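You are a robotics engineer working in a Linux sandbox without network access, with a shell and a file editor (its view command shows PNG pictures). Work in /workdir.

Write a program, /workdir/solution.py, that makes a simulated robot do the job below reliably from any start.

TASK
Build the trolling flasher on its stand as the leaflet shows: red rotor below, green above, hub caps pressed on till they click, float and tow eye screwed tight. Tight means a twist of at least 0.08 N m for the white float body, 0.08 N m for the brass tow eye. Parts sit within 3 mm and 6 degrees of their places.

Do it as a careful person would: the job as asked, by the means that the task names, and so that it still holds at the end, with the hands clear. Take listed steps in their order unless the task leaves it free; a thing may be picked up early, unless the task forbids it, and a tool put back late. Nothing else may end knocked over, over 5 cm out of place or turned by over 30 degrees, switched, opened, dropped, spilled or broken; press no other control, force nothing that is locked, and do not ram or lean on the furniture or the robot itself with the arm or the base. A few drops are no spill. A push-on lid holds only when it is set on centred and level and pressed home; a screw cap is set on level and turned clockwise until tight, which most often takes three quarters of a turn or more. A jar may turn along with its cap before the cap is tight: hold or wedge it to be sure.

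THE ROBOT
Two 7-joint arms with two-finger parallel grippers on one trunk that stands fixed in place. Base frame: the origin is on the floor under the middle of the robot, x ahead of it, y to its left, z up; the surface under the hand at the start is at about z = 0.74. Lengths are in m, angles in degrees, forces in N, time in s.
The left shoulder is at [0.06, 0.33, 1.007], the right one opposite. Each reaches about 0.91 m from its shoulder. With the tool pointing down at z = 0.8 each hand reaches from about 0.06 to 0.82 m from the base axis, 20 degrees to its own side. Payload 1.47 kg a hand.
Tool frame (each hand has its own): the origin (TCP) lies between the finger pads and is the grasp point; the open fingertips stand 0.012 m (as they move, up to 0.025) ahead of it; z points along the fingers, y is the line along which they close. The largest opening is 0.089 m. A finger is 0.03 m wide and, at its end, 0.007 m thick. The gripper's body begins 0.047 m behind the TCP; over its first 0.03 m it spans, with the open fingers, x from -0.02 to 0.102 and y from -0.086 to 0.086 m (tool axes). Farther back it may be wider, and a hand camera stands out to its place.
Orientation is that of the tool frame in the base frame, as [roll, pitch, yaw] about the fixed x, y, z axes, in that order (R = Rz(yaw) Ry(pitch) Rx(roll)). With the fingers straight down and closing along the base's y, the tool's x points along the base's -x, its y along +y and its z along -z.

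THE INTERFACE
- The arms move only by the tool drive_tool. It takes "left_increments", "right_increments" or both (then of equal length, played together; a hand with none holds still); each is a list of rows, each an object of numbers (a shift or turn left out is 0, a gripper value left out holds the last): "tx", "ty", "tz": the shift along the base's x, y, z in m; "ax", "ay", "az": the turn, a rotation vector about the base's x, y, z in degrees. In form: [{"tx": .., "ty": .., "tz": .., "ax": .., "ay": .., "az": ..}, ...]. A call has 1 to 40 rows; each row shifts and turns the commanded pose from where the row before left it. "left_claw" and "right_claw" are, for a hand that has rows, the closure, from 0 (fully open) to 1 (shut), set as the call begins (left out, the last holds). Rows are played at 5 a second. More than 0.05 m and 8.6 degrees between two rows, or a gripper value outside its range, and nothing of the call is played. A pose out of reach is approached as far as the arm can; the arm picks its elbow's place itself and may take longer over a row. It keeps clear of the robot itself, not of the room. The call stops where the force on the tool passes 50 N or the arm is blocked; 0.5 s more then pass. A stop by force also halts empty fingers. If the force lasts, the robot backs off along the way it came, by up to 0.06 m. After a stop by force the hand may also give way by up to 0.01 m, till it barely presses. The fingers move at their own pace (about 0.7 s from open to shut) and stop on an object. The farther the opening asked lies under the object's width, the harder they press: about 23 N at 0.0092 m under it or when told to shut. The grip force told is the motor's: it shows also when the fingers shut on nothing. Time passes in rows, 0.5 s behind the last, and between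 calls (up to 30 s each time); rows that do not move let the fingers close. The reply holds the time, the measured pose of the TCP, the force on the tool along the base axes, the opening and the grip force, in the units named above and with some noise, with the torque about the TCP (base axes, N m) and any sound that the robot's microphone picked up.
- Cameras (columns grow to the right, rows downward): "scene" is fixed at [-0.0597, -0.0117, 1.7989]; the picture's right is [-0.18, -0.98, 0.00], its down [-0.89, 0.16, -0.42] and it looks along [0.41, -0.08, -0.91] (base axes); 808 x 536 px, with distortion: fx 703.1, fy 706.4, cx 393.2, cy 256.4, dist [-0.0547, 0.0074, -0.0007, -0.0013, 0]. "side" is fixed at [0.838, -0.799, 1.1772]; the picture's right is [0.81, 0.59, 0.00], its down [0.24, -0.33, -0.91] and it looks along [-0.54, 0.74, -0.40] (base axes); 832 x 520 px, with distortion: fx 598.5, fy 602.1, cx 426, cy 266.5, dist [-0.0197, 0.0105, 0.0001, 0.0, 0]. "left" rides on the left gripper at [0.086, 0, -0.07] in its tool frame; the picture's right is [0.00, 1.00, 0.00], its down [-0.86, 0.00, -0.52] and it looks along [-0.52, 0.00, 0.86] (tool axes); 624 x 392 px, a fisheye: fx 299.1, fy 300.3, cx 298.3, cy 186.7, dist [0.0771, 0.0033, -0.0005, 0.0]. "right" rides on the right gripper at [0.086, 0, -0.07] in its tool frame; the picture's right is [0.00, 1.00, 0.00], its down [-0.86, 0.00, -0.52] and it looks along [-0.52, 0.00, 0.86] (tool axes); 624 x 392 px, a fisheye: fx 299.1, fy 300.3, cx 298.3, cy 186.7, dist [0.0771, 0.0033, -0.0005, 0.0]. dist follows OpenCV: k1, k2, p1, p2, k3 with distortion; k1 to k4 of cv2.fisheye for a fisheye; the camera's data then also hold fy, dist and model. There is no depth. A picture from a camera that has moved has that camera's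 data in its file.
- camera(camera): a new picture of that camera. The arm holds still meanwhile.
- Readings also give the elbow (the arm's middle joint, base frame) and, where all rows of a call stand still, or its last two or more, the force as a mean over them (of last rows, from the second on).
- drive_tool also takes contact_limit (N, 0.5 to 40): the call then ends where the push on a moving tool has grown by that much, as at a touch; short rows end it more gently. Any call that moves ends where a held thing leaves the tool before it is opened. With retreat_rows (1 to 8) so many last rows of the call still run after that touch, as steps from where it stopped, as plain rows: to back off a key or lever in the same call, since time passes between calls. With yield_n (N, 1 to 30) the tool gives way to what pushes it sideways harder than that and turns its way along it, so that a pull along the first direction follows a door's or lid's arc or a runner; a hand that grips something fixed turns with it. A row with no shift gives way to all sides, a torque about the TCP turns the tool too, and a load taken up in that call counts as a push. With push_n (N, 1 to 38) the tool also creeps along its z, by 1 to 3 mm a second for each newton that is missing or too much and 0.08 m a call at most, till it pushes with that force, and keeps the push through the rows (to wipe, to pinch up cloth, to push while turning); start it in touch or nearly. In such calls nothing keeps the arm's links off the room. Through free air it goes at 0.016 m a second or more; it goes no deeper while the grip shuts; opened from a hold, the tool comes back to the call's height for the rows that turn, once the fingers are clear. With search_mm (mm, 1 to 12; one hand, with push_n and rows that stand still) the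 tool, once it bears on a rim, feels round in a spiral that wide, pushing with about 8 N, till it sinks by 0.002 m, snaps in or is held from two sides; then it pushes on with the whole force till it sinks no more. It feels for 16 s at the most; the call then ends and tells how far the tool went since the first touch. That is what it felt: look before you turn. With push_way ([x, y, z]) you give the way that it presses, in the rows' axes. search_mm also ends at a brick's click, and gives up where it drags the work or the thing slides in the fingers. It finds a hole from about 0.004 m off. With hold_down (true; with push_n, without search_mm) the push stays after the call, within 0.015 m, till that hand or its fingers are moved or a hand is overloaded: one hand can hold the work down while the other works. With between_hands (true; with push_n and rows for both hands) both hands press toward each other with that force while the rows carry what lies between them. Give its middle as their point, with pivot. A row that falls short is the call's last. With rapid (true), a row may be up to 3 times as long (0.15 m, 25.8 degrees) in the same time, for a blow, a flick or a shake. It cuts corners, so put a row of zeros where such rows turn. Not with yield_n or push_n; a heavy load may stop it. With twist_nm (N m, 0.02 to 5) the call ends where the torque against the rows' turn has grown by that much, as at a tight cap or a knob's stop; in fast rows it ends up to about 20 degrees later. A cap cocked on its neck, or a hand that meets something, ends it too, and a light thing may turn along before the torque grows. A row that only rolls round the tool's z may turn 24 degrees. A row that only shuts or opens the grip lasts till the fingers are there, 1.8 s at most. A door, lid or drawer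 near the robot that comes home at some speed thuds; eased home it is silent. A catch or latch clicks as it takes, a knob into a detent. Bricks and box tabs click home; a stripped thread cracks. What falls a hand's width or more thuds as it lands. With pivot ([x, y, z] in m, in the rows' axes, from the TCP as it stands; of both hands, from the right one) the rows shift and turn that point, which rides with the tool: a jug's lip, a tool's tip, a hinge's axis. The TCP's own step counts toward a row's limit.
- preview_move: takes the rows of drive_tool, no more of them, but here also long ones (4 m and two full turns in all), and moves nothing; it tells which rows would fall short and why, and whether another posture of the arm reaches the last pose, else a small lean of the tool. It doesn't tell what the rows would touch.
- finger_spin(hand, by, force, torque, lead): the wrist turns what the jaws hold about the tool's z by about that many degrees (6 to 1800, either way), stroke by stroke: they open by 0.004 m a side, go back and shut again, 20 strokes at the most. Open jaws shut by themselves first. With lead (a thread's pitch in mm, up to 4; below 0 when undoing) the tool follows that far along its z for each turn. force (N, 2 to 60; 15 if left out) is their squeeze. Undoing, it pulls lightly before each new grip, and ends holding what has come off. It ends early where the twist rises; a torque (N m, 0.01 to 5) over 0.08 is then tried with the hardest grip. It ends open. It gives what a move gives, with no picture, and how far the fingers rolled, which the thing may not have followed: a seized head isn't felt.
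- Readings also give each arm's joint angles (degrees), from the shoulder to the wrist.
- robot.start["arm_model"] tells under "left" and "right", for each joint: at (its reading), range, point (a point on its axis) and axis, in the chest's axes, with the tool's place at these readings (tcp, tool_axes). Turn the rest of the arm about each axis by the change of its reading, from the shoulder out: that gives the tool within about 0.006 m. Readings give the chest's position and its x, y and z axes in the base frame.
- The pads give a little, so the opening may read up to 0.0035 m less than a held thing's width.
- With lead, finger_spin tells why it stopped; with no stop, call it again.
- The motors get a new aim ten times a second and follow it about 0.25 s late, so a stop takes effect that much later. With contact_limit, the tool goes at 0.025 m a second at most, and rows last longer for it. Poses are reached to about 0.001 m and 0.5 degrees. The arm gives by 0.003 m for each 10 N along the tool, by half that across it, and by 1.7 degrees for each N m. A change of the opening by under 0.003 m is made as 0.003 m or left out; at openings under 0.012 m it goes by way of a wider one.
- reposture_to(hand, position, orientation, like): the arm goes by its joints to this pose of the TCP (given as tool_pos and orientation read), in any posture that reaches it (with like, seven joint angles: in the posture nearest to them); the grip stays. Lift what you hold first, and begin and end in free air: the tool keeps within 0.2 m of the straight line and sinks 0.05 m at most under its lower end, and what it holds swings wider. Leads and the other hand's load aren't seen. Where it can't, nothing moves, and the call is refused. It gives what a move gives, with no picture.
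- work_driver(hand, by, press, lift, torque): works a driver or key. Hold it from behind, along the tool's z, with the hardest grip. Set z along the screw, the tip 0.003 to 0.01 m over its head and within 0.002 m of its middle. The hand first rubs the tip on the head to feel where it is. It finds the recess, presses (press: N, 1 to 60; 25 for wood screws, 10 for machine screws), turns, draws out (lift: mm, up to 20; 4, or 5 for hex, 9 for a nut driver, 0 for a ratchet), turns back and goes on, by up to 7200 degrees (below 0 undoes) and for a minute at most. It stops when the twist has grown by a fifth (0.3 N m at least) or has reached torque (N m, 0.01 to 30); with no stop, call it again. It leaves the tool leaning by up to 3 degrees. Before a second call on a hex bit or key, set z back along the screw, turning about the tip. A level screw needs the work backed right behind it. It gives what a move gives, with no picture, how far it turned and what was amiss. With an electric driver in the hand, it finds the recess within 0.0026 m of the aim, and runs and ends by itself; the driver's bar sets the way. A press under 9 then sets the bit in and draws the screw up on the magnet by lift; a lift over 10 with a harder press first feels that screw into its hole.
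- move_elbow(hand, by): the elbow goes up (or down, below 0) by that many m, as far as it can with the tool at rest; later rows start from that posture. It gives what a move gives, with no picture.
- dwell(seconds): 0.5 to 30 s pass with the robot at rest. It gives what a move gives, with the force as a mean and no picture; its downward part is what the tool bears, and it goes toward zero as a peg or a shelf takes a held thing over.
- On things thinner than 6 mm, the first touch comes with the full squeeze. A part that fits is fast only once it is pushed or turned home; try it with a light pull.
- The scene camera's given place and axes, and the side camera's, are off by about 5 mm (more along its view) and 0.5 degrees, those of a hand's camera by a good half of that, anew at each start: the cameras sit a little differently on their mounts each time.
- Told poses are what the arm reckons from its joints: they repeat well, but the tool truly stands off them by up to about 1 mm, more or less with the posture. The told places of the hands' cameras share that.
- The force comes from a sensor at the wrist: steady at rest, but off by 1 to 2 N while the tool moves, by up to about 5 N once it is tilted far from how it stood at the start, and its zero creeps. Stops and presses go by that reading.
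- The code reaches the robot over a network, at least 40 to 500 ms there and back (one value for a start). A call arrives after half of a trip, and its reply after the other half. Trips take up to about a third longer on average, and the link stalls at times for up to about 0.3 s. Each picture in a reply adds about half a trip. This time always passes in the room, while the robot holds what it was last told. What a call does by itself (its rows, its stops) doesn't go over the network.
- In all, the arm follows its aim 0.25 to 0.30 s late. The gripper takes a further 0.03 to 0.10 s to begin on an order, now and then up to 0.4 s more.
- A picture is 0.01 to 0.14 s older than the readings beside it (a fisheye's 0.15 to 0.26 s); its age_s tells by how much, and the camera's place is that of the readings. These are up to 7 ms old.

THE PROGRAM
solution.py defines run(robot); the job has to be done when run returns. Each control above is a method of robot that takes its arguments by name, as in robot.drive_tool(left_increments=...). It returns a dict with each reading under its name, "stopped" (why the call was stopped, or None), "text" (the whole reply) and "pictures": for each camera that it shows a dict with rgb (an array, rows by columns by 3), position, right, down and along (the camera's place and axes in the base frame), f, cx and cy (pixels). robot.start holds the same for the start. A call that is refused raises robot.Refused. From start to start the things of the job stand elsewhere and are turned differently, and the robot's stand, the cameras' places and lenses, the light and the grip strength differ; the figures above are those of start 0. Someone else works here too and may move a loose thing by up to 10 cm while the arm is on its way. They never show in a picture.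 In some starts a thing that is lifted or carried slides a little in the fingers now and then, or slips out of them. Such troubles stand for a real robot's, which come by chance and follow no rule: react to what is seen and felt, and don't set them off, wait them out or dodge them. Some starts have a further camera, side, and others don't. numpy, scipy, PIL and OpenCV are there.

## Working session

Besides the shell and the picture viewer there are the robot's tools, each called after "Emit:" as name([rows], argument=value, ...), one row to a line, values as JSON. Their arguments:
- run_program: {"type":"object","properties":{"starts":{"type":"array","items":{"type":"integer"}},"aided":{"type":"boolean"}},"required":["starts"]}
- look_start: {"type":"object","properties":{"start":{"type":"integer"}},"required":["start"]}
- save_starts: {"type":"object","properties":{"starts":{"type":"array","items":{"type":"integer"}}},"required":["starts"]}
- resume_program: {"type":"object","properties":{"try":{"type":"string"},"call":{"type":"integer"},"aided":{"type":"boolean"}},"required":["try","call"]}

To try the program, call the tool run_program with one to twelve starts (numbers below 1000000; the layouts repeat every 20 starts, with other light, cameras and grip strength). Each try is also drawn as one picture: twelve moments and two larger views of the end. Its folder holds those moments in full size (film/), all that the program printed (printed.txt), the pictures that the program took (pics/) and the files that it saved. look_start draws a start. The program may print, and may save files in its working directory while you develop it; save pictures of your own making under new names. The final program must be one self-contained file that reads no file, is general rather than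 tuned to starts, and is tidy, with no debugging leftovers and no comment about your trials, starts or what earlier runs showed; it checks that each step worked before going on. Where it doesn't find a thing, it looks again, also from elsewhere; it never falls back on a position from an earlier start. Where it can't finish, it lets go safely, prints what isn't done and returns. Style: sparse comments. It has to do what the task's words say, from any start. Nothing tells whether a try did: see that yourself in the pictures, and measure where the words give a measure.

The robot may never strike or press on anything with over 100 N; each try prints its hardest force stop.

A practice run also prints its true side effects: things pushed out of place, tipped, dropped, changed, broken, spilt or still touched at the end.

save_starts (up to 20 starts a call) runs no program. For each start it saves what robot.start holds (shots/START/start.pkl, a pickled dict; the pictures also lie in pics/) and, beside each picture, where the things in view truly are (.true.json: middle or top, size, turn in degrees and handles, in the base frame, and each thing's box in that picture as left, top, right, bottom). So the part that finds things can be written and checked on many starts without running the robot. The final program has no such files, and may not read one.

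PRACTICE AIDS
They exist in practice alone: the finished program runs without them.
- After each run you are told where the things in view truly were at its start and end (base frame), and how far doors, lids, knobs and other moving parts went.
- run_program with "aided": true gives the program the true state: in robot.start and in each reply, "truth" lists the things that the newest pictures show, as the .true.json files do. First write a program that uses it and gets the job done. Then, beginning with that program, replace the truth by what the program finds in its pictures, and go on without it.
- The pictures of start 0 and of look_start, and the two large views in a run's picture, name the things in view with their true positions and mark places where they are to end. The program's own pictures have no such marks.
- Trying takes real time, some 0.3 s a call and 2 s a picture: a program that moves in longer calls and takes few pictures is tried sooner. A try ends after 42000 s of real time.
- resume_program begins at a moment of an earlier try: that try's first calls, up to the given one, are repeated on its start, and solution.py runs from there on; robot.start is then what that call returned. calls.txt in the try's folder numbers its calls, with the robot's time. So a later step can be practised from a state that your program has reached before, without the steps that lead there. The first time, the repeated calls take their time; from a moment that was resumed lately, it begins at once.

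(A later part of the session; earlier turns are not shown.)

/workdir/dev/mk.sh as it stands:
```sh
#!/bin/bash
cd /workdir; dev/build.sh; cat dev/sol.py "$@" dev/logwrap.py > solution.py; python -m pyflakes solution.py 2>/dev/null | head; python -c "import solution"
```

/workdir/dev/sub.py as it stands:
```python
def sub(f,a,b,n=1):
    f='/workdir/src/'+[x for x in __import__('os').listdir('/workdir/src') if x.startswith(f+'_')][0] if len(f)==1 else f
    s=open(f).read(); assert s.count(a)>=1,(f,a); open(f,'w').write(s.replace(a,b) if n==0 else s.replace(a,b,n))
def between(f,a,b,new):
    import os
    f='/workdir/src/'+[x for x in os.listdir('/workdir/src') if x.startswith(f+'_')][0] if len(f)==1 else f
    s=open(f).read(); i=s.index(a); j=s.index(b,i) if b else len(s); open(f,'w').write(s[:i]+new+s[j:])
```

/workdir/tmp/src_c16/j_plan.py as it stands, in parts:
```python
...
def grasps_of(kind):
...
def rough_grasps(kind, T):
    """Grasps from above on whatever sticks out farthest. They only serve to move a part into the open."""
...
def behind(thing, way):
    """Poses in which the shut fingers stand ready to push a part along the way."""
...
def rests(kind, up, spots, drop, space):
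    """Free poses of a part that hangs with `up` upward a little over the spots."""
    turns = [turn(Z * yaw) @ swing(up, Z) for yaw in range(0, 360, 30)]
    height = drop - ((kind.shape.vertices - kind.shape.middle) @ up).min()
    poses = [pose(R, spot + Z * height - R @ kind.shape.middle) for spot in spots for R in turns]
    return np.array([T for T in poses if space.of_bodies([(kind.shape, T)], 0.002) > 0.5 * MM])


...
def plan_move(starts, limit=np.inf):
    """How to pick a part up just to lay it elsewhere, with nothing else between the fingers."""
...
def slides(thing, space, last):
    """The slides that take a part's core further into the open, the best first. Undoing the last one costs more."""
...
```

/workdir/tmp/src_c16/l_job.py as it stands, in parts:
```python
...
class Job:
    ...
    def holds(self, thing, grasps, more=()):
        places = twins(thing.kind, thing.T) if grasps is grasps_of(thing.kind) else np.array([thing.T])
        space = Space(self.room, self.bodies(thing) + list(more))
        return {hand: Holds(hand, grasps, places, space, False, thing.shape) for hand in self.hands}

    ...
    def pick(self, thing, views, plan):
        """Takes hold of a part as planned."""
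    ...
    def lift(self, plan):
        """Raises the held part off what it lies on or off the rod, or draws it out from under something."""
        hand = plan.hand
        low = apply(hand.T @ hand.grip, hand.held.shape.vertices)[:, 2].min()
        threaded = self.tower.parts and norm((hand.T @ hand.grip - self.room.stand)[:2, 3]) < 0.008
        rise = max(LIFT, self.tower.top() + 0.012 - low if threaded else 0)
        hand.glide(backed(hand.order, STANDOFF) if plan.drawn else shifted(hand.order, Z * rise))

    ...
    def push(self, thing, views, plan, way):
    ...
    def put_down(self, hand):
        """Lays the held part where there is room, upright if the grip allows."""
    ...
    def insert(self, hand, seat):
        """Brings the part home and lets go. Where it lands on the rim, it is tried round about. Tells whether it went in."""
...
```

```bash
cd /workdir; cat src/i_hand.py
```

```text
OPEN = 88.9
STILL = [{}]
SHARES = (0.25, 0.33, 0.33, 0.5, 1)
# The twist (N m) from which a screwed part is tight.
TIGHT = 0.08


class Setback(Exception):
    """Something went wrong that another attempt may mend."""


class Lost(Setback):
    """Things no longer lie where they were seen."""


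class Blocked(Setback):
    """An arm finds no way from where it is."""


def line(A, B, step, degrees=6.0):
    far, turned_by = gap(A, B)
    count = max(1, math.ceil(max(far / step, turned_by / degrees) - 1e-6))
    return [between(A, B, (k + 1) / count) for k in range(count)]


def backed(T, distance):
    return shifted(T, -distance * T[:3, 2])


class Hand:
    """One arm with its gripper and camera. Openings are in mm."""

    def __init__(self, rig, name, chain):
        self.rig, self.name, self.chain = rig, name, chain
        self.side = 1 if name == 'left' else -1
        self.mount, self.cast, self.bias = MOUNT, 0.0, np.zeros(3)
        self.held = self.grip = self.width = self.sets = self.sent = None
        self.tried, self.balks = [], []

    def read(self, reply):
        R = Rotation.from_euler('xyz', reply[self.name + '_orientation'], degrees=True).as_matrix()
        self.told = pose(R, reply[self.name + '_tool_pos'])
        self.q = np.array(reply[self.name + '_joint angles'])
        self.opening = reply[self.name + '_opening'] / MM
        self.force = np.array(reply[self.name + '_wrist_force'])
        self.moment = np.array(reply[self.name + '_moment'])

    @property
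    def T(self):
        """The tool's pose, as its camera's data have it."""
        return shifted(self.told, self.bias)

    @property
    def order(self):
        """The pose that the arm has been told to keep. Rows count from here."""
        return shifted(self.sent, self.bias)

    @property
    def other(self):
        return self.rig.hands[OTHER[self.name]]

    @property
    def load(self):
        """The held part, as a list of (shape, pose in the tool frame)."""
        return [(self.held.shape, self.grip)] if self.held else []

    def stance(self, T=None, q=None, opening=None):
        return Stance(self.chain, self.T if T is None else T, self.q if q is None else q,
                      self.opening if opening is None else opening, self.load)

    def call(self, name, path, **arguments):
        """Makes a call that moves along the path. Returns why it was stopped, if it was."""
        stopped = self.rig.call(name, **arguments)['stopped'] or ''
        if stopped: note('stopped', self.name, stopped[:150], self.force, self.moment)
        if "row's line" in stopped:
            fine = path[:1] + [S for A, B in itertools.pairwise(path) for S in line(A, B, 0.3 * MM, 0.3)]
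            self.sent = shifted(min(fine, key=lambda S: np.dot(gap(S, self.T), (1 / MM, 1))), -self.bias)
        else:
            self.sent = self.told if stopped or 'push_n' in arguments else shifted(path[-1], -self.bias)
        for hand in (self, self.other):
            if hand.held and (hand.opening < min(hand.width / 3, 1) or hand is self and 'left the' in stopped):
                kind, hand.held = hand.held, None
                raise Lost(f'the {kind.name} slipped out of the fingers')
        return stopped

    def drive(self, poses, opening=None, rest=0, **options):
        """Goes through the poses. Returns why it was stopped, if it was."""
        poses = [self.order, *poses]
        rows = [dict(zip(('tx', 'ty', 'tz', 'ax', 'ay', 'az'), np.r_[B[:3, 3] - A[:3, 3], turn_of(B @ inv(A))].tolist()))
                for A, B in itertools.pairwise(poses)] + STILL * rest
        poses += poses[-1:] * rest
        if opening is not None:
            options[self.name + '_claw'] = float(np.clip(1 - opening / OPEN, 0, 1))
        for k in range(0, len(rows), 40):
            stopped = self.call('drive_tool', poses[k:k + 41], **{self.name + '_increments': rows[k:k + 40]}, **options)
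            if stopped:
                return stopped
        return ''

    def feel(self, goal, step, limit):
        """A straight move that ends at a touch. Tells whether there was one."""
        return bool(self.drive(line(self.order, goal, step), contact_limit=limit))

    def reaches(self, goal):
        """A straight move through free air. Tells whether the arm has made it."""
        for leeway in (0.002, 0.006):
            if self.drive(line(self.order, goal, 0.025, 8)):
                raise Lost(f'the {self.name} arm was held up')
            if gap(self.T, goal)[0] < leeway:
                return True
            note('glide off', (self.T[:3, 3] - goal[:3, 3]) / MM, self.force)
            self.sent = self.told
        self.balk(goal)
        return False

    def glide(self, goal):
        if not self.reaches(goal):
            raise Blocked(f'the {self.name} arm gets no farther')

    def balk(self, goal):
        """Remembers that the arm would not go on from here towards the goal."""
        note('balk', self.name, self.T[:3, 3], goal[:3, 3])
        self.balks.append(shifted(self.T, 0.025 * unit(goal[:3, 3] - self.T[:3, 3])))

    def balks_at(self, T):
        return any(far < 0.02 and turned_by < 20 for far, turned_by in (gap(T, S) for S in self.balks))

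    def jaws(self, opening):
        self.drive([], opening, rest=1)

    def let_go(self, opening=None):
        self.held = None
        self.jaws(opening or max(self.width, self.opening) + 2 * LEEWAY)

    @contextlib.contextmanager
    def leaving(self, opening, way):
        """Whatever happens within, the part stays where it is, and the hand opens and draws back."""
        self.held = None
        try:
            yield
        finally:
            self.jaws(opening)
            self.glide(shifted(self.order, way))

    def reposture(self, T, q, share):
        """Goes to the posture by the joints. Where the robot declines, rows do a share of the way. Tells whether it is there."""
        angles = Rotation.from_matrix(T[:3, :3]).as_euler('xyz', degrees=True).tolist()
        try:
            stopped = self.call('reposture_to', [T], hand=self.name, position=(T[:3, 3] - self.bias).tolist(),
                                orientation=angles, like=q.tolist())
        except self.rig.robot.Refused:
            note('reposture refused', share, self.q, q)
            return self.sweep(self.q + share * (q - self.q)) and share == 1
        if stopped or gap(self.T, T)[0] > 0.01:
            self.sent = self.told
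            raise Setback(f'the {self.name} arm was held up')
        return True

    def sweep(self, q):
        """Follows the tool's path to a posture with rows. Where that fails, it comes back the same way and tells so."""
        poses = self.chain.forward(np.linspace(self.q, q, 8))[0]
        poses[:, :3, 3] += self.order[:3, 3] - poses[0, :3, 3]
        way = [self.order] + [S for A, B in itertools.pairwise(poses) for S in line(A, B, 0.025, 7)]
        if not self.drive(way[1:], contact_limit=12) and gap(self.T, way[-1])[0] < 0.01:
            return True
        k = np.argmin([np.dot(gap(S, self.T), (1 / MM, 1)) for S in way[:-1]])
        self.sent = self.told
        self.balk(way[k + 1])
        self.drive(line(self.order, way[k], 0.025, 7) + way[:k][::-1], contact_limit=12)
        self.sent = self.told
        return False

    def look(self):
        view = View(self.rig.robot.camera(camera=self.name)['pictures'][self.name], self.cast)
        view.tool = view.T @ inv(MOUNT)
        self.bias = view.tool[:3, 3] - self.told[:3, 3]
        view.T = view.tool @ self.mount
        view.hands = gripper(view.tool, self.opening + 0.8)[:2] + gripper(self.other.T, self.other.opening + 0.8)
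        return view

    def tune(self, views):
        """Learns the camera's place and colours from some of its views with open fingers, and corrects these."""
        self.mount, self.cast = calibrate(views, self.opening + 0.8), colour_cast([view.rgb for view in views])
        for view in views:
            view.T, view.cast = view.tool @ self.mount, self.cast
        return views


class Turning:
    """A hand that turns the part between its fingers about its axis. Angles count clockwise from mid-stroke."""

    def __init__(self, hand, part, middle=0):
        self.hand, self.centre, self.axis = hand, part[:3, 3], part[:3, 2]
        hand.drive([], rest=3)
        self.middle, self.idle = turned(hand.T, turn(self.axis * -middle), self.centre), self.twist

    @property
    def reached(self):
        return -turn_of(self.hand.order @ inv(self.middle)) @ self.axis

    @property
    def twist(self):
        return (self.hand.moment + np.cross(self.hand.T[:3, 3] - self.centre, self.hand.force)) @ self.axis

    def to(self, goal, step, sunk=0.0, **options):
        angles = np.linspace(self.reached, goal, math.ceil(abs(goal - self.reached) / step) + 1)[1:]
        poses = [shifted(turned(self.middle, turn(self.axis * -a), self.centre), self.axis * -sunk) for a in angles]
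        return self.hand.drive(poses, **options)

    def regrip(self, start, opening):
        hand = self.hand
        hand.jaws(opening)
        hand.sent = hand.told
        upright = angle(hand.T[:3, 2], -self.axis) < 10
        if self.to(start, 22.5 if upright else 8, rest=3, rapid=upright):
            raise Setback(f'the {hand.name} arm was held up')
        self.idle = self.twist
        hand.jaws(0)
        if abs(hand.opening - hand.width) > 2.5:
            raise Lost('the fingers missed the part to be turned')

    def screw(self, span, opening, turns, deeper=0.0):
        """Turns stroke by stroke, and slowly once it is stiff, to the thread's end. Tells whether it became tight."""
        twist, stiff, wary = 0, 0, 0
        for _ in range(round(turns * 360 / span) + 80):
            if self.reached > span / 2 - 1:
                turns -= span / 360
                if turns < 0:
                    break
                self.middle, deeper = shifted(self.middle, self.axis * -deeper), 0
                self.regrip(-span / 2, opening)
            if wary > 0:
                stopped = self.to(min(self.reached + 1.5, span / 2), 4, 0.003, rest=3)
            else:
                stopped = self.to(span / 2, 8.4 if span > 90 else 3, 0.0015, rest=3, twist_nm=0.075)
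            twist = self.twist - self.idle
            stiff += twist > 0.045
            wary = 5 if stopped or twist > 0.045 else wary - 1
            note('stroke', turns, self.reached, twist, self.hand.force, self.hand.opening, self.hand.T[:3, 3] / MM)
            if twist > 2.2 * TIGHT or stiff > 28:
                break
        return twist > 1.2 * TIGHT


class Rig:
    def __init__(self, robot):
        self.robot, start = robot, robot.start
        chest = pose(Rotation.from_matrix(np.array(start['chest axes']).T).as_matrix(), start['chest position'])
        self.hands = {name: Hand(self, name, Chain(start['arm_model'][name], chest)) for name in HANDS}
        self.sounds = ''
        for hand in self.hands.values():
            hand.read(start)
            hand.sent = hand.told

    def call(self, name, **arguments):
        self.reply = reply = getattr(self.robot, name)(**arguments)
        self.sounds += str(reply.get('heard', ''))
        if 'heard' in reply: note('heard', reply['heard'])
        for hand in self.hands.values():
            hand.read(reply)
        return reply


# --------------------------------------------------------- keeping clear

# Straight moves by which a hand gets into free air: back along its fingers, out to its own side, and up.
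WAYS_OUT = np.array([(0, 0, 0), (0, 0, 3), (4, 0, 0), (0, 0, 7), (9, 0, 0), (0, 7, 2), (0, 0, 12), (8, 0, 8), (3, 13, 5),
                     (0, 0, 18)]) / 100
BALL_SIDES = unit([[0, 0, -1], [0.87, 0, -0.5], [0, 1, -0.1], [0.7, 0.7, -0.2], [0, -1, -0.3]])


def apart(these, those, reach):
    """Least distance between two lists of (shape, pose), up to `reach`."""
    if not those:
        return reach
    middles, radii = np.array([apply(T, s.middle) for s, T in those]), np.array([s.radius for s, _ in those])
    for shape, T in these:
        back = inv(T)
        outside = np.linalg.norm(np.maximum(np.abs(apply(back, middles) - shape.middle) - shape.half, 0), axis=1)
        for k in np.flatnonzero(outside < radii + reach):
            other, S = those[k][0], back @ those[k][1]
            reach = other.nearest(apply(inv(S), shape.vertices), shape.nearest(apply(S, other.cloud), reach))
    return reach


class Stance:
    """The room that an arm takes up, with its gripper and what that holds."""

    def __init__(self, chain, T, q, opening, load=()):
        self.bodies = gripper(T, opening) + [(shape, T @ grip) for shape, grip in load]
        self.balls = chain.balls(q)
        self.from_foot = (cdist(self.balls, chain.other_foot) - BALL_RADII[:, None] - FOOT_RADII).min()


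class Space:
    """What a hand has to keep clear of: the room, some bodies, and stances of the other arm."""

    def __init__(self, room, bodies, others=()):
        self.room, self.bodies, self.others = room, bodies, others

    def of_points(self, points, reach=0.004):
        flat = points.reshape(-1, 3)
        d, low, high = self.room.distance(flat), flat.min(0), flat.max(0)
        for shape, T in self.bodies:
            middle = apply(T, shape.middle)
            if norm(middle - np.clip(middle, low, high)) < shape.radius + reach:
                local = apply(inv(T), flat)
                near = (np.abs(local - shape.middle) < shape.half + reach).all(1)
                d[near] = np.minimum(d[near], shape.distance(local[near]))
        return d.reshape(points.shape[:-1])

    def of_bodies(self, bodies, reach):
        for shape, T in bodies:
            reach = min(reach, self.room.distance(apply(T, shape.cloud)).min())
        return apart(bodies, self.bodies, reach) if reach > -MM else reach

    def tall(self):
        points = np.vstack([np.empty((0, 3))] + [apply(T, shape.cloud[::6]) for shape, T in self.bodies])
        return points[points[:, 2] > TABLE + 0.06]

    def of_arms(self, stance, reach):
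        points = stance.balls[ARM_BALLS, None] + (BALL_RADII[ARM_BALLS, None, None] + 0.01) * BALL_SIDES
        reach = min(reach, self.room.above(points).min(), stance.from_foot)
        reach = (cdist(self.tall, stance.balls[:10]) - BALL_RADII[:10]).min(initial=reach)
        for other in self.others:
            gaps = cdist(stance.balls, other.balls) - BALL_RADII[:, None] - BALL_RADII
            reach = min(reach, gaps[ARM_BALLS[:, None] | ARM_BALLS].min())
        return reach

    def from_others(self, stance, reach):
        reach = self.of_arms(stance, reach)
        for other in self.others:
            reach = apart(stance.bodies, other.bodies, reach + 0.006) - 0.006 if reach > -MM else reach
        return reach

    def clearance(self, stance, reach=0.012):
        reach = self.from_others(stance, reach)
        return self.of_bodies(stance.bodies, reach) if reach > -MM else reach

    def open_spots(self):
        """The places on the table or a tray, one for each hand, with the most level room round them."""
        middle = self.room.stand[:3, 3]
        spots = middle + box(np.arange(-0.25, 0.1, 0.015), np.arange(-0.45, 0.46, 0.015), (0, 0.012))
        spots = spots[(spots[:, 0] > 0.28) & (np.abs(spots[:, 1] - middle[1]) > 0.13)]
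        level, room = np.ones(len(spots), bool), -0.06 * np.linalg.norm(spots - middle, axis=1)
        for radius in np.arange(0.01, 0.085, 0.01):
            ring = spots[level, None] + lathe((radius, 0.006), sides=20)
            level[level] = ((np.abs(self.of_points(ring, 0.007) - 0.006) < MM) & self.room.allows(ring)).all(1)
            room += 0.01 * level
            if not level.any():
                break
        return [spots[np.where((spots[:, 1] > middle[1]) == left, room, -1).argmax()] for left in (True, False)]

    def way_out(self, hand):
        """The roomiest way, aside and then up, for a hand that is hemmed in."""
        best, found = -np.inf, []
        if self.clearance(hand.stance(), 0.03) < 0.025:
            for far, yaw in [(0, 0), *itertools.product((0.03, 0.06, 0.1), range(0, 360, 30))]:
                aside = shifted(hand.T, far * turn(Z * yaw) @ X)
                above, room = shifted(aside, Z * 0.07), 0.008
                if hand.chain.goes_on(hand.q, aside) and hand.chain.goes_on(hand.q, above):
                    for T in line(hand.T, aside, 0.01) + line(aside, above, 0.01):
                        room = self.clearance(hand.stance(T), room) if room > best else room
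                    if room > best + 0.3 * MM:
                        best, found = room, [aside, above]
        return found

    def route(self, hand, goal, roundabout=False):
        """Legs to the goal: a pose each, with the joint angles before and after it where the move is by the joints.

        A roundabout way leads through one more posture, which is sought at random.
        """
        ends = hand.T, goal
        ways = np.array([[shifted(backed(T, back), [0, out * hand.side, up]) for back, out, up in WAYS_OUT] for T in ends])
        qs, costs = (a.reshape(2, len(WAYS_OUT), -1) for a in hand.chain.solve(ways.reshape(-1, 4, 4)))
        usable = np.isfinite(costs[..., 0]) & (np.abs(qs - qs[:, :1]).max(2) < 60)
        if not usable[1, 0]:
            return None
        qs[0], usable[0, 0] = hand.q + qs[0] - qs[0, 0], True
        margins = [self.clearance(hand.stance(T, q)) for T, q in zip(ends, qs[:, 0])]
        if margins[1] < MM or hand.balks_at(goal):
            return None

        def straight(P, Q, q, margin):
            return all(self.clearance(hand.stance(T, q)) > margin and not hand.balks_at(T) for T in line(P, Q, 0.012))

        @functools.cache
        def leads_out(end, k):
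            return (self.clearance(hand.stance(ways[end, k], qs[end, k])) > 0.01
                    and straight(ends[end], ways[end, k], qs[end, k], min(margins[end], 0.005) - MM))

        def swung(qa, qb, widening):
            count = int(np.abs((qb - qa) * [1, 1, 1, 1, 0.6, 0.6, 0.4]).max() / 2.5) + 3
            steps = np.linspace(qa, qb, count)
            poses = hand.chain.forward(steps)[0]
            points = poses[:, :3, 3]
            stray = np.linalg.norm(points - np.linspace(points[0], points[-1], count), axis=1).max()
            if stray > 0.18 or points[:, 2].min() < points[[0, -1], 2].min() - 0.04 or any(map(hand.balks_at, poses[1:])):
                return False
            order = np.argsort(np.arange(1, count - 1) * 0.618 % 1) + 1
            needed = 0.009 + widening * np.minimum(order, count - 1 - order).clip(max=5)
            return all(self.clearance(hand.stance(poses[k], steps[k]), room + MM) > room for k, room in zip(order, needed))

        far, turned_by = gap(*ends)
        if far < 0.3 * MM and turned_by < 0.3:
            return []
        if (far < 0.08 and turned_by < 30 and np.abs(hand.q - qs[1, 0]).max() < 45 and not locks(hand.q, qs[1, 0])
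                and straight(*ends, qs[1, 0], min(margins) - 2 * MM)):
            return [(goal, None, None)]
        detours = np.linalg.norm(WAYS_OUT, axis=1) + WAYS_OUT.any(1) * (0.06 + locks(qs, qs[:, :1]))
        choices = sorted(itertools.product(*map(np.flatnonzero, usable), (0,) if roundabout else (0.003, 0)),
                         key=lambda k: detours[0, k[0]] + detours[1, k[1]] + 0.35 * (k[2] == 0))
        attempts = ((a, b, widening) for a, b, widening in choices if leads_out(0, a) and leads_out(1, b))
        rng = np.random.default_rng(0)
        for a, b, widening in itertools.islice(itertools.cycle(attempts), 800) if roundabout else attempts:
            swings = [(ways[1, b], qs[0, a], qs[1, b])]
            if roundabout:
                via = qs[0, a] + rng.random() * (qs[1, b] - qs[0, a]) + rng.normal(size=7) * [22, 20, 0, 22, 25, 22, 30]
                via = np.clip(via, *(hand.chain.range + [15, -15]).T)
                T = hand.chain.forward(via[None])[0][0]
                if via[3] < 40 or self.clearance(hand.stance(T, via), 0.025) < 0.02:
                    continue
                swings = [(T, qs[0, a], via), (ways[1, b], via, qs[1, b])]
            if all(swung(qa, qb, widening) for _, qa, qb in swings):
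                return [(ways[0, a], None, None)] * bool(a) + swings + [(goal, None, None)] * bool(b)
        return None
```

```bash
cd /workdir; export OMP_NUM_THREADS=1; sed -n 1,400p tmp/mock13/notes.txt | cut -c1-200 | awk -F'[][ ]' '{ if ($2>=60 && $2<=130) print }' | head -60; cat src/g_room.py
```

```text
[62 t83 c15] sight [ 0.42 -0.05 0.06] [-0.01 0. 0.28] apart [-0.24 0.24 -0.11] 0.96 0.81
[62 t83 c15] grip left [-0.11 -0.02 0.23] [0.05 0.04 0.06] judge 1.0 0.93 opening 14.67
[62 t83 c15] flip -276.81
[65 t85 c15] before descent [ 0.3 -0.09 46.86] entry 43.0 lean 30.05 0.09
[66 t90 c15] stopped left touch row's line [-0.08 0.41 -0.18] [-0.01 -0.01 0.02]
[66 t90 c16] down [ 0.3 -0.09 -0.07] [-0.08 0.41 -0.18]
[68 t92 c16] on tower red hub [ 0.29 -0.07 -0.16] [-0.06 -0.03 0.09] 1.0 0.91
[68 t92 c16] ======== step 3 red vane []
[68 t92 c17] urgent [('red vane', array([0.42, 0.1 , 0.75]))]
[75 t98 c17] reposture refused 0.25 [ 29.32 4.77 -0.03 129.14 -1.58 46.08 90.35] [ 30.26 6.47 -0. 137.31 -0.01 35.07 0.23]
[76 t100 c17] replan left
[77 t103 c18] examined red vane free 1410.61 moved [ 0.07 -0.07 0.13] tilt 28.19 28.37 0.99 0.88
[77 t103 c18] no plan
[77 t103 c22] plan 4.4 left width 15.46 q 3.88 lean 0.0 move rough
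[79 t106 c22] last look [-0.01 0.1 -0.2 ] 0.04 0.99 0.91
[82 t110 c23] at grasp [-0.32 -0.18 0.29] [-0.05 0.26 -0.02] gape 4.5
[83 t111 c23] shut 15.56 of 15.46 [-0.08 -0.09 0.37] 0
[87 t122 c23] put down [0.57 0.48 0.75] up [-0.05 -0.47 0.88] drop 1.0 [-0.41 0.01 -1.29]
[89 t124 c23] SETBACK Setback the red vane had to be moved into the open
[89 t124 c23] ======== step 3 red vane []
[94 t131 c26] examined red vane free 1438.95 moved [-0.07 0.37 0.41] tilt 28.37 28.3 0.99 0.89
[94 t131 c26] plan 3.14 left width 12 q 1.05 lean 42.38 set model
[98 t137 c26] last look [-0.09 -0.16 -0.02] 0.04 0.99 0.88
[101 t141 c26] at grasp [-0.28 0.33 0.43] [ 0.12 -0.23 -0.13] gape 4.5
[102 t143 c26] shut 12.12 of 12 [-0.18 -0.13 -0.16] 0
[103 t143 c26] ======== step 3 red vane ['left']
[103 t143 c26] making way for left
[107 t152 c27] reposture refused 0.25 [ -8.69 -32.21 -0.34 150.43 2.92 46.99 -10.7 ] [ 27.33 -4.68 -0.76 142.59 41.76 30.31 97.19]
[108 t154 c27] replan right
[109 t157 c27] sight [ 0.2 -0.02 -0.08] [-0.14 -0.07 -0.06] apart [ 0.19 0.55 -0.24] 0.99 0.92
[109 t157 c28] grip left [ 0.31 0. -0.4 ] [ 0.04 0.11 -0.15] judge 1.0 0.65 opening 12.12
[112 t159 c28] before descent [-0.07 -0.09 14.05] entry 10.0 lean 30.04 -0.11
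[113 t161 c28] stopped left touch row's line [ 0.04 -0.1 -0.21] [-0. -0. 0.02]
[113 t161 c28] down [-0.07 -0.09 0.14] [ 0.04 -0.1 -0.21]
[115 t163 c28] on tower red vane [-0.1 -0.08 0.09] [-0.48 -0.13 0.01] 0.99 0.67
[115 t163 c28] ======== step 4 red vane []
[123 t172 c30] examined red vane seated 1277.1 moved [ 0.04 -0.05 -0.05] tilt 1.01 1.14 0.99 0.88
[123 t172 c30] plan 2.14 left width 12 q 1.1 lean 18.88 set model
[125 t175 c30] last look [0.08 0.05 0.17] 0.02 1.0 0.88
[128 t179 c30] at grasp [-0.23 0.02 0.32] [0.23 0.28 0.16] gape 4.5
[129 t180 c30] shut 12.1 of 12 [ 0.05 0.07 -0.08] 0
[130 t181 c30] ======== step 4 red vane ['left']
[130 t181 c30] making way for left
# ---------------------------------------------------------------- the room

class Ground:
    """The table seen from above, as several pictures show it together."""

    CELL, CORNER, SIZE = 0.004, np.array([0.1, -0.8]), (225, 425)

    def __init__(self, views):
        self.xy = np.moveaxis(np.indices(self.SIZE), 0, -1) * self.CELL + self.CORNER
        points = np.dstack([self.xy, np.full(self.SIZE, TABLE + 0.008)]).reshape(-1, 3)
        seen = np.zeros((len(points), 3), np.float32)
        for view in views:
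            uv = view.project(points).round().astype(int)
            ok = ((uv >= 0) & (uv < view.size)).all(1)
            if view.fisheye:
                ok &= np.linalg.norm(points - view.eye, axis=1) < 0.55
            seen[ok] += view.share(np.array([MAT, WOOD, GREY]), (uv[ok, 1:], uv[ok, :1]))
        mat, wood, grey = np.moveaxis(seen.reshape(*self.SIZE, 3), -1, 0)
        self.wood = (wood > 0.5) & (wood > mat)
        self.mat = (mat > 0.5) & (mat > 0.15 * grey) & ~self.wood
        self.grey = (grey > 0.5) & ~self.mat & ~self.wood

    @classmethod
    def cells(cls, points):
        i = np.clip(((points[..., :2] - cls.CORNER) / cls.CELL + 0.5).astype(int), 0, np.array(cls.SIZE) - 1)
        return i[..., 0], i[..., 1]

    def local(self, T):
        return np.moveaxis((self.xy - T[:2, 3]) @ T[:2, :2], -1, 0)

    def match(self, inside, outside, x, y, yaws):
        """Best pose of a rectangle that is filled with one thing and bordered by another, and how well it fits."""
        half = int((math.hypot(max(np.abs(x)), y) + 0.03) / self.CELL)
        grid = np.moveaxis(np.mgrid[-half:half + 1, -half:half + 1], 0, -1) * self.CELL
        best = (-1, None)
        for yaw in yaws:
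            a, b = np.moveaxis(grid @ turn(Z * yaw)[:2, :2], -1, 0)
            out = np.maximum(np.maximum(x[0] - a, a - x[1]), np.abs(b) - y)
            fit = 0
            for image, kernel in ((inside, (out < 0) & (out > -0.04)), (outside, (out > 0) & (out < 0.02) & (a < x[2]))):
                fit = fit + cv2.filter2D(image.astype(np.float32), -1, kernel / kernel.sum() / 2,
                                         borderType=cv2.BORDER_CONSTANT)
            i = np.unravel_index(fit.argmax(), fit.shape)
            if fit[i] > best[0]:
                best = (fit[i], pose(turn(Z * yaw), [*self.xy[i], TABLE]))
        return best

    def trays(self):
        found, wood = [], self.wood.copy()
        for _ in range(2):
            fit, T = self.match(wood, self.mat, (-0.115, 0.115, 1), 0.13, range(-42, 43, 6))
            a, b = self.local(T)
            wood[(np.abs(a) < 0.14) & (np.abs(b) < 0.15)] = False
            if fit > 0.55:
                found.append(T)
        return sorted(found, key=lambda T: -T[1, 3])

    def stand(self):
        fit, T = self.match(self.grey, self.mat | self.wood, (-0.06, 0.06, 1), 0.06, range(0, 90, 6))
        return T if fit > 0.7 else None

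    def heights(self):
        """Height map of the tall things round the work: leaflet, bin and wall."""
        clear = cv2.morphologyEx((self.mat | self.wood).astype(np.uint8), cv2.MORPH_OPEN, np.ones((4, 4)))
        clear = cv2.morphologyEx(clear, cv2.MORPH_CLOSE, np.ones((38, 38)), borderValue=0)
        middle = np.median(self.xy[self.wood & (self.xy[..., 0] < 0.75)][:, 0])
        height = np.where((cv2.dilate(1 - clear, np.ones((7, 7))) > 0) & (self.xy[..., 0] > middle), 0.12, 0)
        leaflet = self.match(self.grey & (self.xy[..., 0] > middle), self.mat, (0, 0.06, 0.02), 0.21, range(-24, 25, 2))[1]
        a, b = self.local(leaflet)
        zone = (a > -0.03) & (a < 0.3) & (np.abs(b) < 0.26)
        height[zone] = np.where(np.abs(b) < 0.225, np.clip((a + 0.006) * 1.73, 0, 0.29), 0)[zone]
        left = self.xy[0, np.flatnonzero(clear.sum(0) > 10).max(), 1]
        height[self.xy[..., 1] > left + 0.01] = 2
        clear[(a > -0.005) & (np.abs(b) < 0.225)] = 0
        return TABLE + height, clear > 0


def fit_flat(shape, T, views, turns):
    """Fits a thing that stands on the table, trying each of the turns that its outline leaves open."""
    near, fits = views_of(T[:3, 3], views, 6), []
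    for a in turns:
        S, offsets = refine(shape, T @ pose(turn(Z * a)), near, (6, 4, 3, 2), (8, 8, 0.02, 0.01, 0.01, 8), play=0.7)
        fits.append((judge(shape, S, near, offsets)[3], pose(turn(Z * heading(S[:3, 0])), [*S[:2, 3], TABLE])))
    return max(fits, key=lambda fit: fit[0])


class Room:
    """The table with the trays and the stand that parts lie on, and the tall things round it."""

    LEVELS = TABLE + np.array([0, 12, 24]) * MM

    def __init__(self, ground):
        self.heights, self.open = ground.heights()
        self.trays, self.stand = [], None

    def fit_trays(self, places, views):
        fits = [[fit_flat(shape, T, views, (0, 180)) for shape in (TRAY, KEEL_TRAY)] for T in places]
        gains = [holder[0] - plain[0] for plain, holder in fits]
        self.trays = [(KEEL_TRAY, fit[1][1]) if gain == max(gains) else (TRAY, fit[0][1]) for fit, gain in zip(fits, gains)]

    @property
    def fixtures(self):
        return self.trays + ([] if self.stand is None else [(STAND, self.stand)])

    def allows(self, points):
        return self.open[Ground.cells(points)]

    def above(self, points):
        """Roughly how far the points are from the table and the tall things."""
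        height = self.heights[Ground.cells(points)]
        return (points[..., 2] - height) * np.where(height > TABLE, 0.5, 1)

    def support(self, points):
        """How far the points are from what parts lie on."""
        flat = points.reshape(-1, 3)
        d = flat[:, 2] - TABLE
        for shape, T in self.fixtures if d.min() < 0.06 else ():
            local = apply(inv(T), flat)
            near = (np.abs(local - shape.middle) < shape.half + 0.025).all(1)
            if near.any():
                far = shape.distance(local[near])
                if shape in SLOT_PLACES and far.min() < 0:
                    far[(far < 0) & (SLOT.distance(apply(inv(SLOT_PLACES[shape]), local[near])) < 0)] = 0
                d[near] = np.minimum(d[near], far)
        return d.reshape(points.shape[:-1])

    def distance(self, points):
        return np.minimum(self.above(points), self.support(points))

    def seats(self, kind):
        """Poses in which a part stands in a socket."""
        if kind.sort == 'vane':
            return [T @ seat @ pose(turn(Z * a)) for _, T in self.trays for seat in RACK_SEATS for a in (0, 90, 180, 270)]
        return [T @ KEEL_SEAT for shape, T in self.trays if shape is KEEL_TRAY and kind.sort == 'keel']
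```

```bash
cd /workdir; export OMP_NUM_THREADS=1; cat dev/sub.py; cat > tmp/ed.py <<'EOF'
import sys; sys.path.insert(0,'/workdir/dev')
from sub import sub,between
between('j','def behind(thing, way):','def rests(kind','')
between('j','def slides(thing, space, last):','# The grasp and the stroke','')
sub('j',"what for: to 'set', 'pass', 'move' or 'push' it.","what for: to 'set', 'pass' or 'move' it.")
between('l','    def push(self, thing, views, plan, way):','    def put_down(self, hand):','')
between('l','        plan = plan_move(self.holds(thing, grasps_of(thing.kind)))\n','        if plan:\n            self.pick(thing, views, plan)\n            self.lift(plan)\n            self.put_down',
"""        plan = (plan_move(self.holds(thing, grasps_of(thing.kind)))
                or plan_move(self.holds(thing, rough_grasps(thing.kind, thing.T))))
""")
sub('l',"self.setbacks, self.since, self.misses, self.fastened, self.pushed = 0, 0, [], False, np.zeros(3)","self.setbacks, self.since, self.misses, self.fastened = 0, 0, [], False")
EOF
python tmp/ed.py; grep -n "push" src/*.py | cut -c1-150; sed -n '/def move_out/,/def put_down/p' src/l_job.py; grep -n "def rests" -B4 src/j_plan.py; grep -n "# The grasp and the stroke" -B6 src/j_plan.py
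```

```text
def sub(f,a,b,n=1):
    f='/workdir/src/'+[x for x in __import__('os').listdir('/workdir/src') if x.startswith(f+'_')][0] if len(f)==1 else f
    s=open(f).read(); assert s.count(a)>=1,(f,a); open(f,'w').write(s.replace(a,b) if n==0 else s.replace(a,b,n))
def between(f,a,b,new):
    import os
    f='/workdir/src/'+[x for x in os.listdir('/workdir/src') if x.startswith(f+'_')][0] if len(f)==1 else f
    s=open(f).read(); i=s.index(a); j=s.index(b,i) if b else len(s); open(f,'w').write(s[:i]+new+s[j:])
src/i_hand.py:79:            self.sent = self.told if stopped or 'push_n' in arguments else shifted(path[-1], -self.bias)
src/l_job.py:560:                self.push_home(hand, seat)
src/l_job.py:579:    def push_home(self, hand, seat):
src/l_job.py:587:                note('pushed on', height_over(hand, seat) / MM, hand.force)
src/l_job.py:688:            self.push_home(plan.hand, seat)
    def move_out(self, thing, views):
        """Moves a part into the open, which counts as a setback. Does nothing if there is no way to."""
        plan = (plan_move(self.holds(thing, grasps_of(thing.kind)))
                or plan_move(self.holds(thing, rough_grasps(thing.kind, thing.T))))
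        if plan:
            self.pick(thing, views, plan)
            self.lift(plan)
            self.put_down(plan.hand)
            raise Setback(f'the {thing.kind.name} had to be moved into the open')

    def put_down(self, hand):
109-                    rows.append((G, high - low, 8 * askew + 5 / (rim + 0.5) + lever / 10 + abs(lean) / 30, False, family))
110-    return Grasps(rows) if rows else grasps_of(kind)
111-
112-
113:def rests(kind, up, spots, drop, space):
271-
272-    direct = plan_pick(starts, 'set', lambda hand: ends[hand].bound, lambda hand, g: ends[hand].exact(g))
273-    return plan_pick(starts, 'pass', lambda hand: (ends[hand].grasps.cost + ends[hand.other].bound).min() + 2.6, passed,
274-                     direct.cost if direct else np.inf) or direct
275-
276-
277:# The grasp and the stroke (degrees) to turn a built part with. The float's rod has to pass the gripper's housing.
```

```bash
cd /workdir; export OMP_NUM_THREADS=1; cat > tmp/ed.py <<'EOF'
import sys; sys.path.insert(0,'/workdir/dev')
from sub import sub,between
sub('i',"self.told if stopped or 'push_n' in arguments else","self.told if stopped else")
EOF
python tmp/ed.py; rm -f tmp/resume.txt; dev/mk.sh; python dev/strip.py; wc -l tmp/final.py; (python dev/mock.py 13 > tmp/m1.txt 2>&1 &) ; python dev/mock.py 4; sleep 5; cat tmp/m1.txt | cut -c1-200; rm -rf tmp/src_c16; cp -r src tmp/src_c16; tail -30 solution.py
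```

```text
undefined []
2695 lines; longest 130 over 130: 0
2694 tmp/final.py
start 4 The flasher is built.
  sim 1003 calls 639 pics 139 twists [0.27, 0.34] cpu 88
        def call(**args):
            try:
                reply = getattr(self.robot, name)(**args)
            except self.robot.Refused as e:
                self.keep(name, args, str(e))
                self.n += 1
                raise
            self.keep(name, args, reply)
            self.n += 1
            if isinstance(reply, dict) and 'time' in reply:
                _state['time'] = reply['time']
            _state['n'] = self.n
            if _state['time'] > _CAP:
                raise TimeoutError('development time cap')
            return reply
        return call


_run = run


def run(robot):
    _state['file'] = 'notes.txt'
    try:
        _run(_Logged(robot))
    except Exception:
        note(_tb.format_exc())
        print(_tb.format_exc()[-700:])
    import resource
    print('cpu', round(_time.process_time()), 'calls', _state['n'], 'MB', resource.getrusage(0).ru_maxrss // 1024)
```

```bash
cd /workdir; sleep 20; cat tmp/m1.txt | cut -c1-200; ls tmp/resume.txt 2>&1; grep -c "accepted" solution.py
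```

```text
start 13     [('red hub', 0, np.float64(-0.2)), ('red vane', 0, np.float64(-0.9)), ('red vane', 0, np.float64(-0.6))] room [np.float64(76.0), np.float64(111.2), np.float64(123.2)] o 12.104247948692068
  HIT 160 left rows -0.9 things/hands/arms [-0.9  5.  15. ]
The flasher is built.
  sim 976 calls 641 pics 141 twists [0.26, 0.35] cpu 94
[90 t124 c16] SETBACK Setback the red vane had to be moved into the open
[562 t819 c88] SETBACK Setback the eye had to be moved into the open
ls: cannot access 'tmp/resume.txt': No such file or directory
0
```

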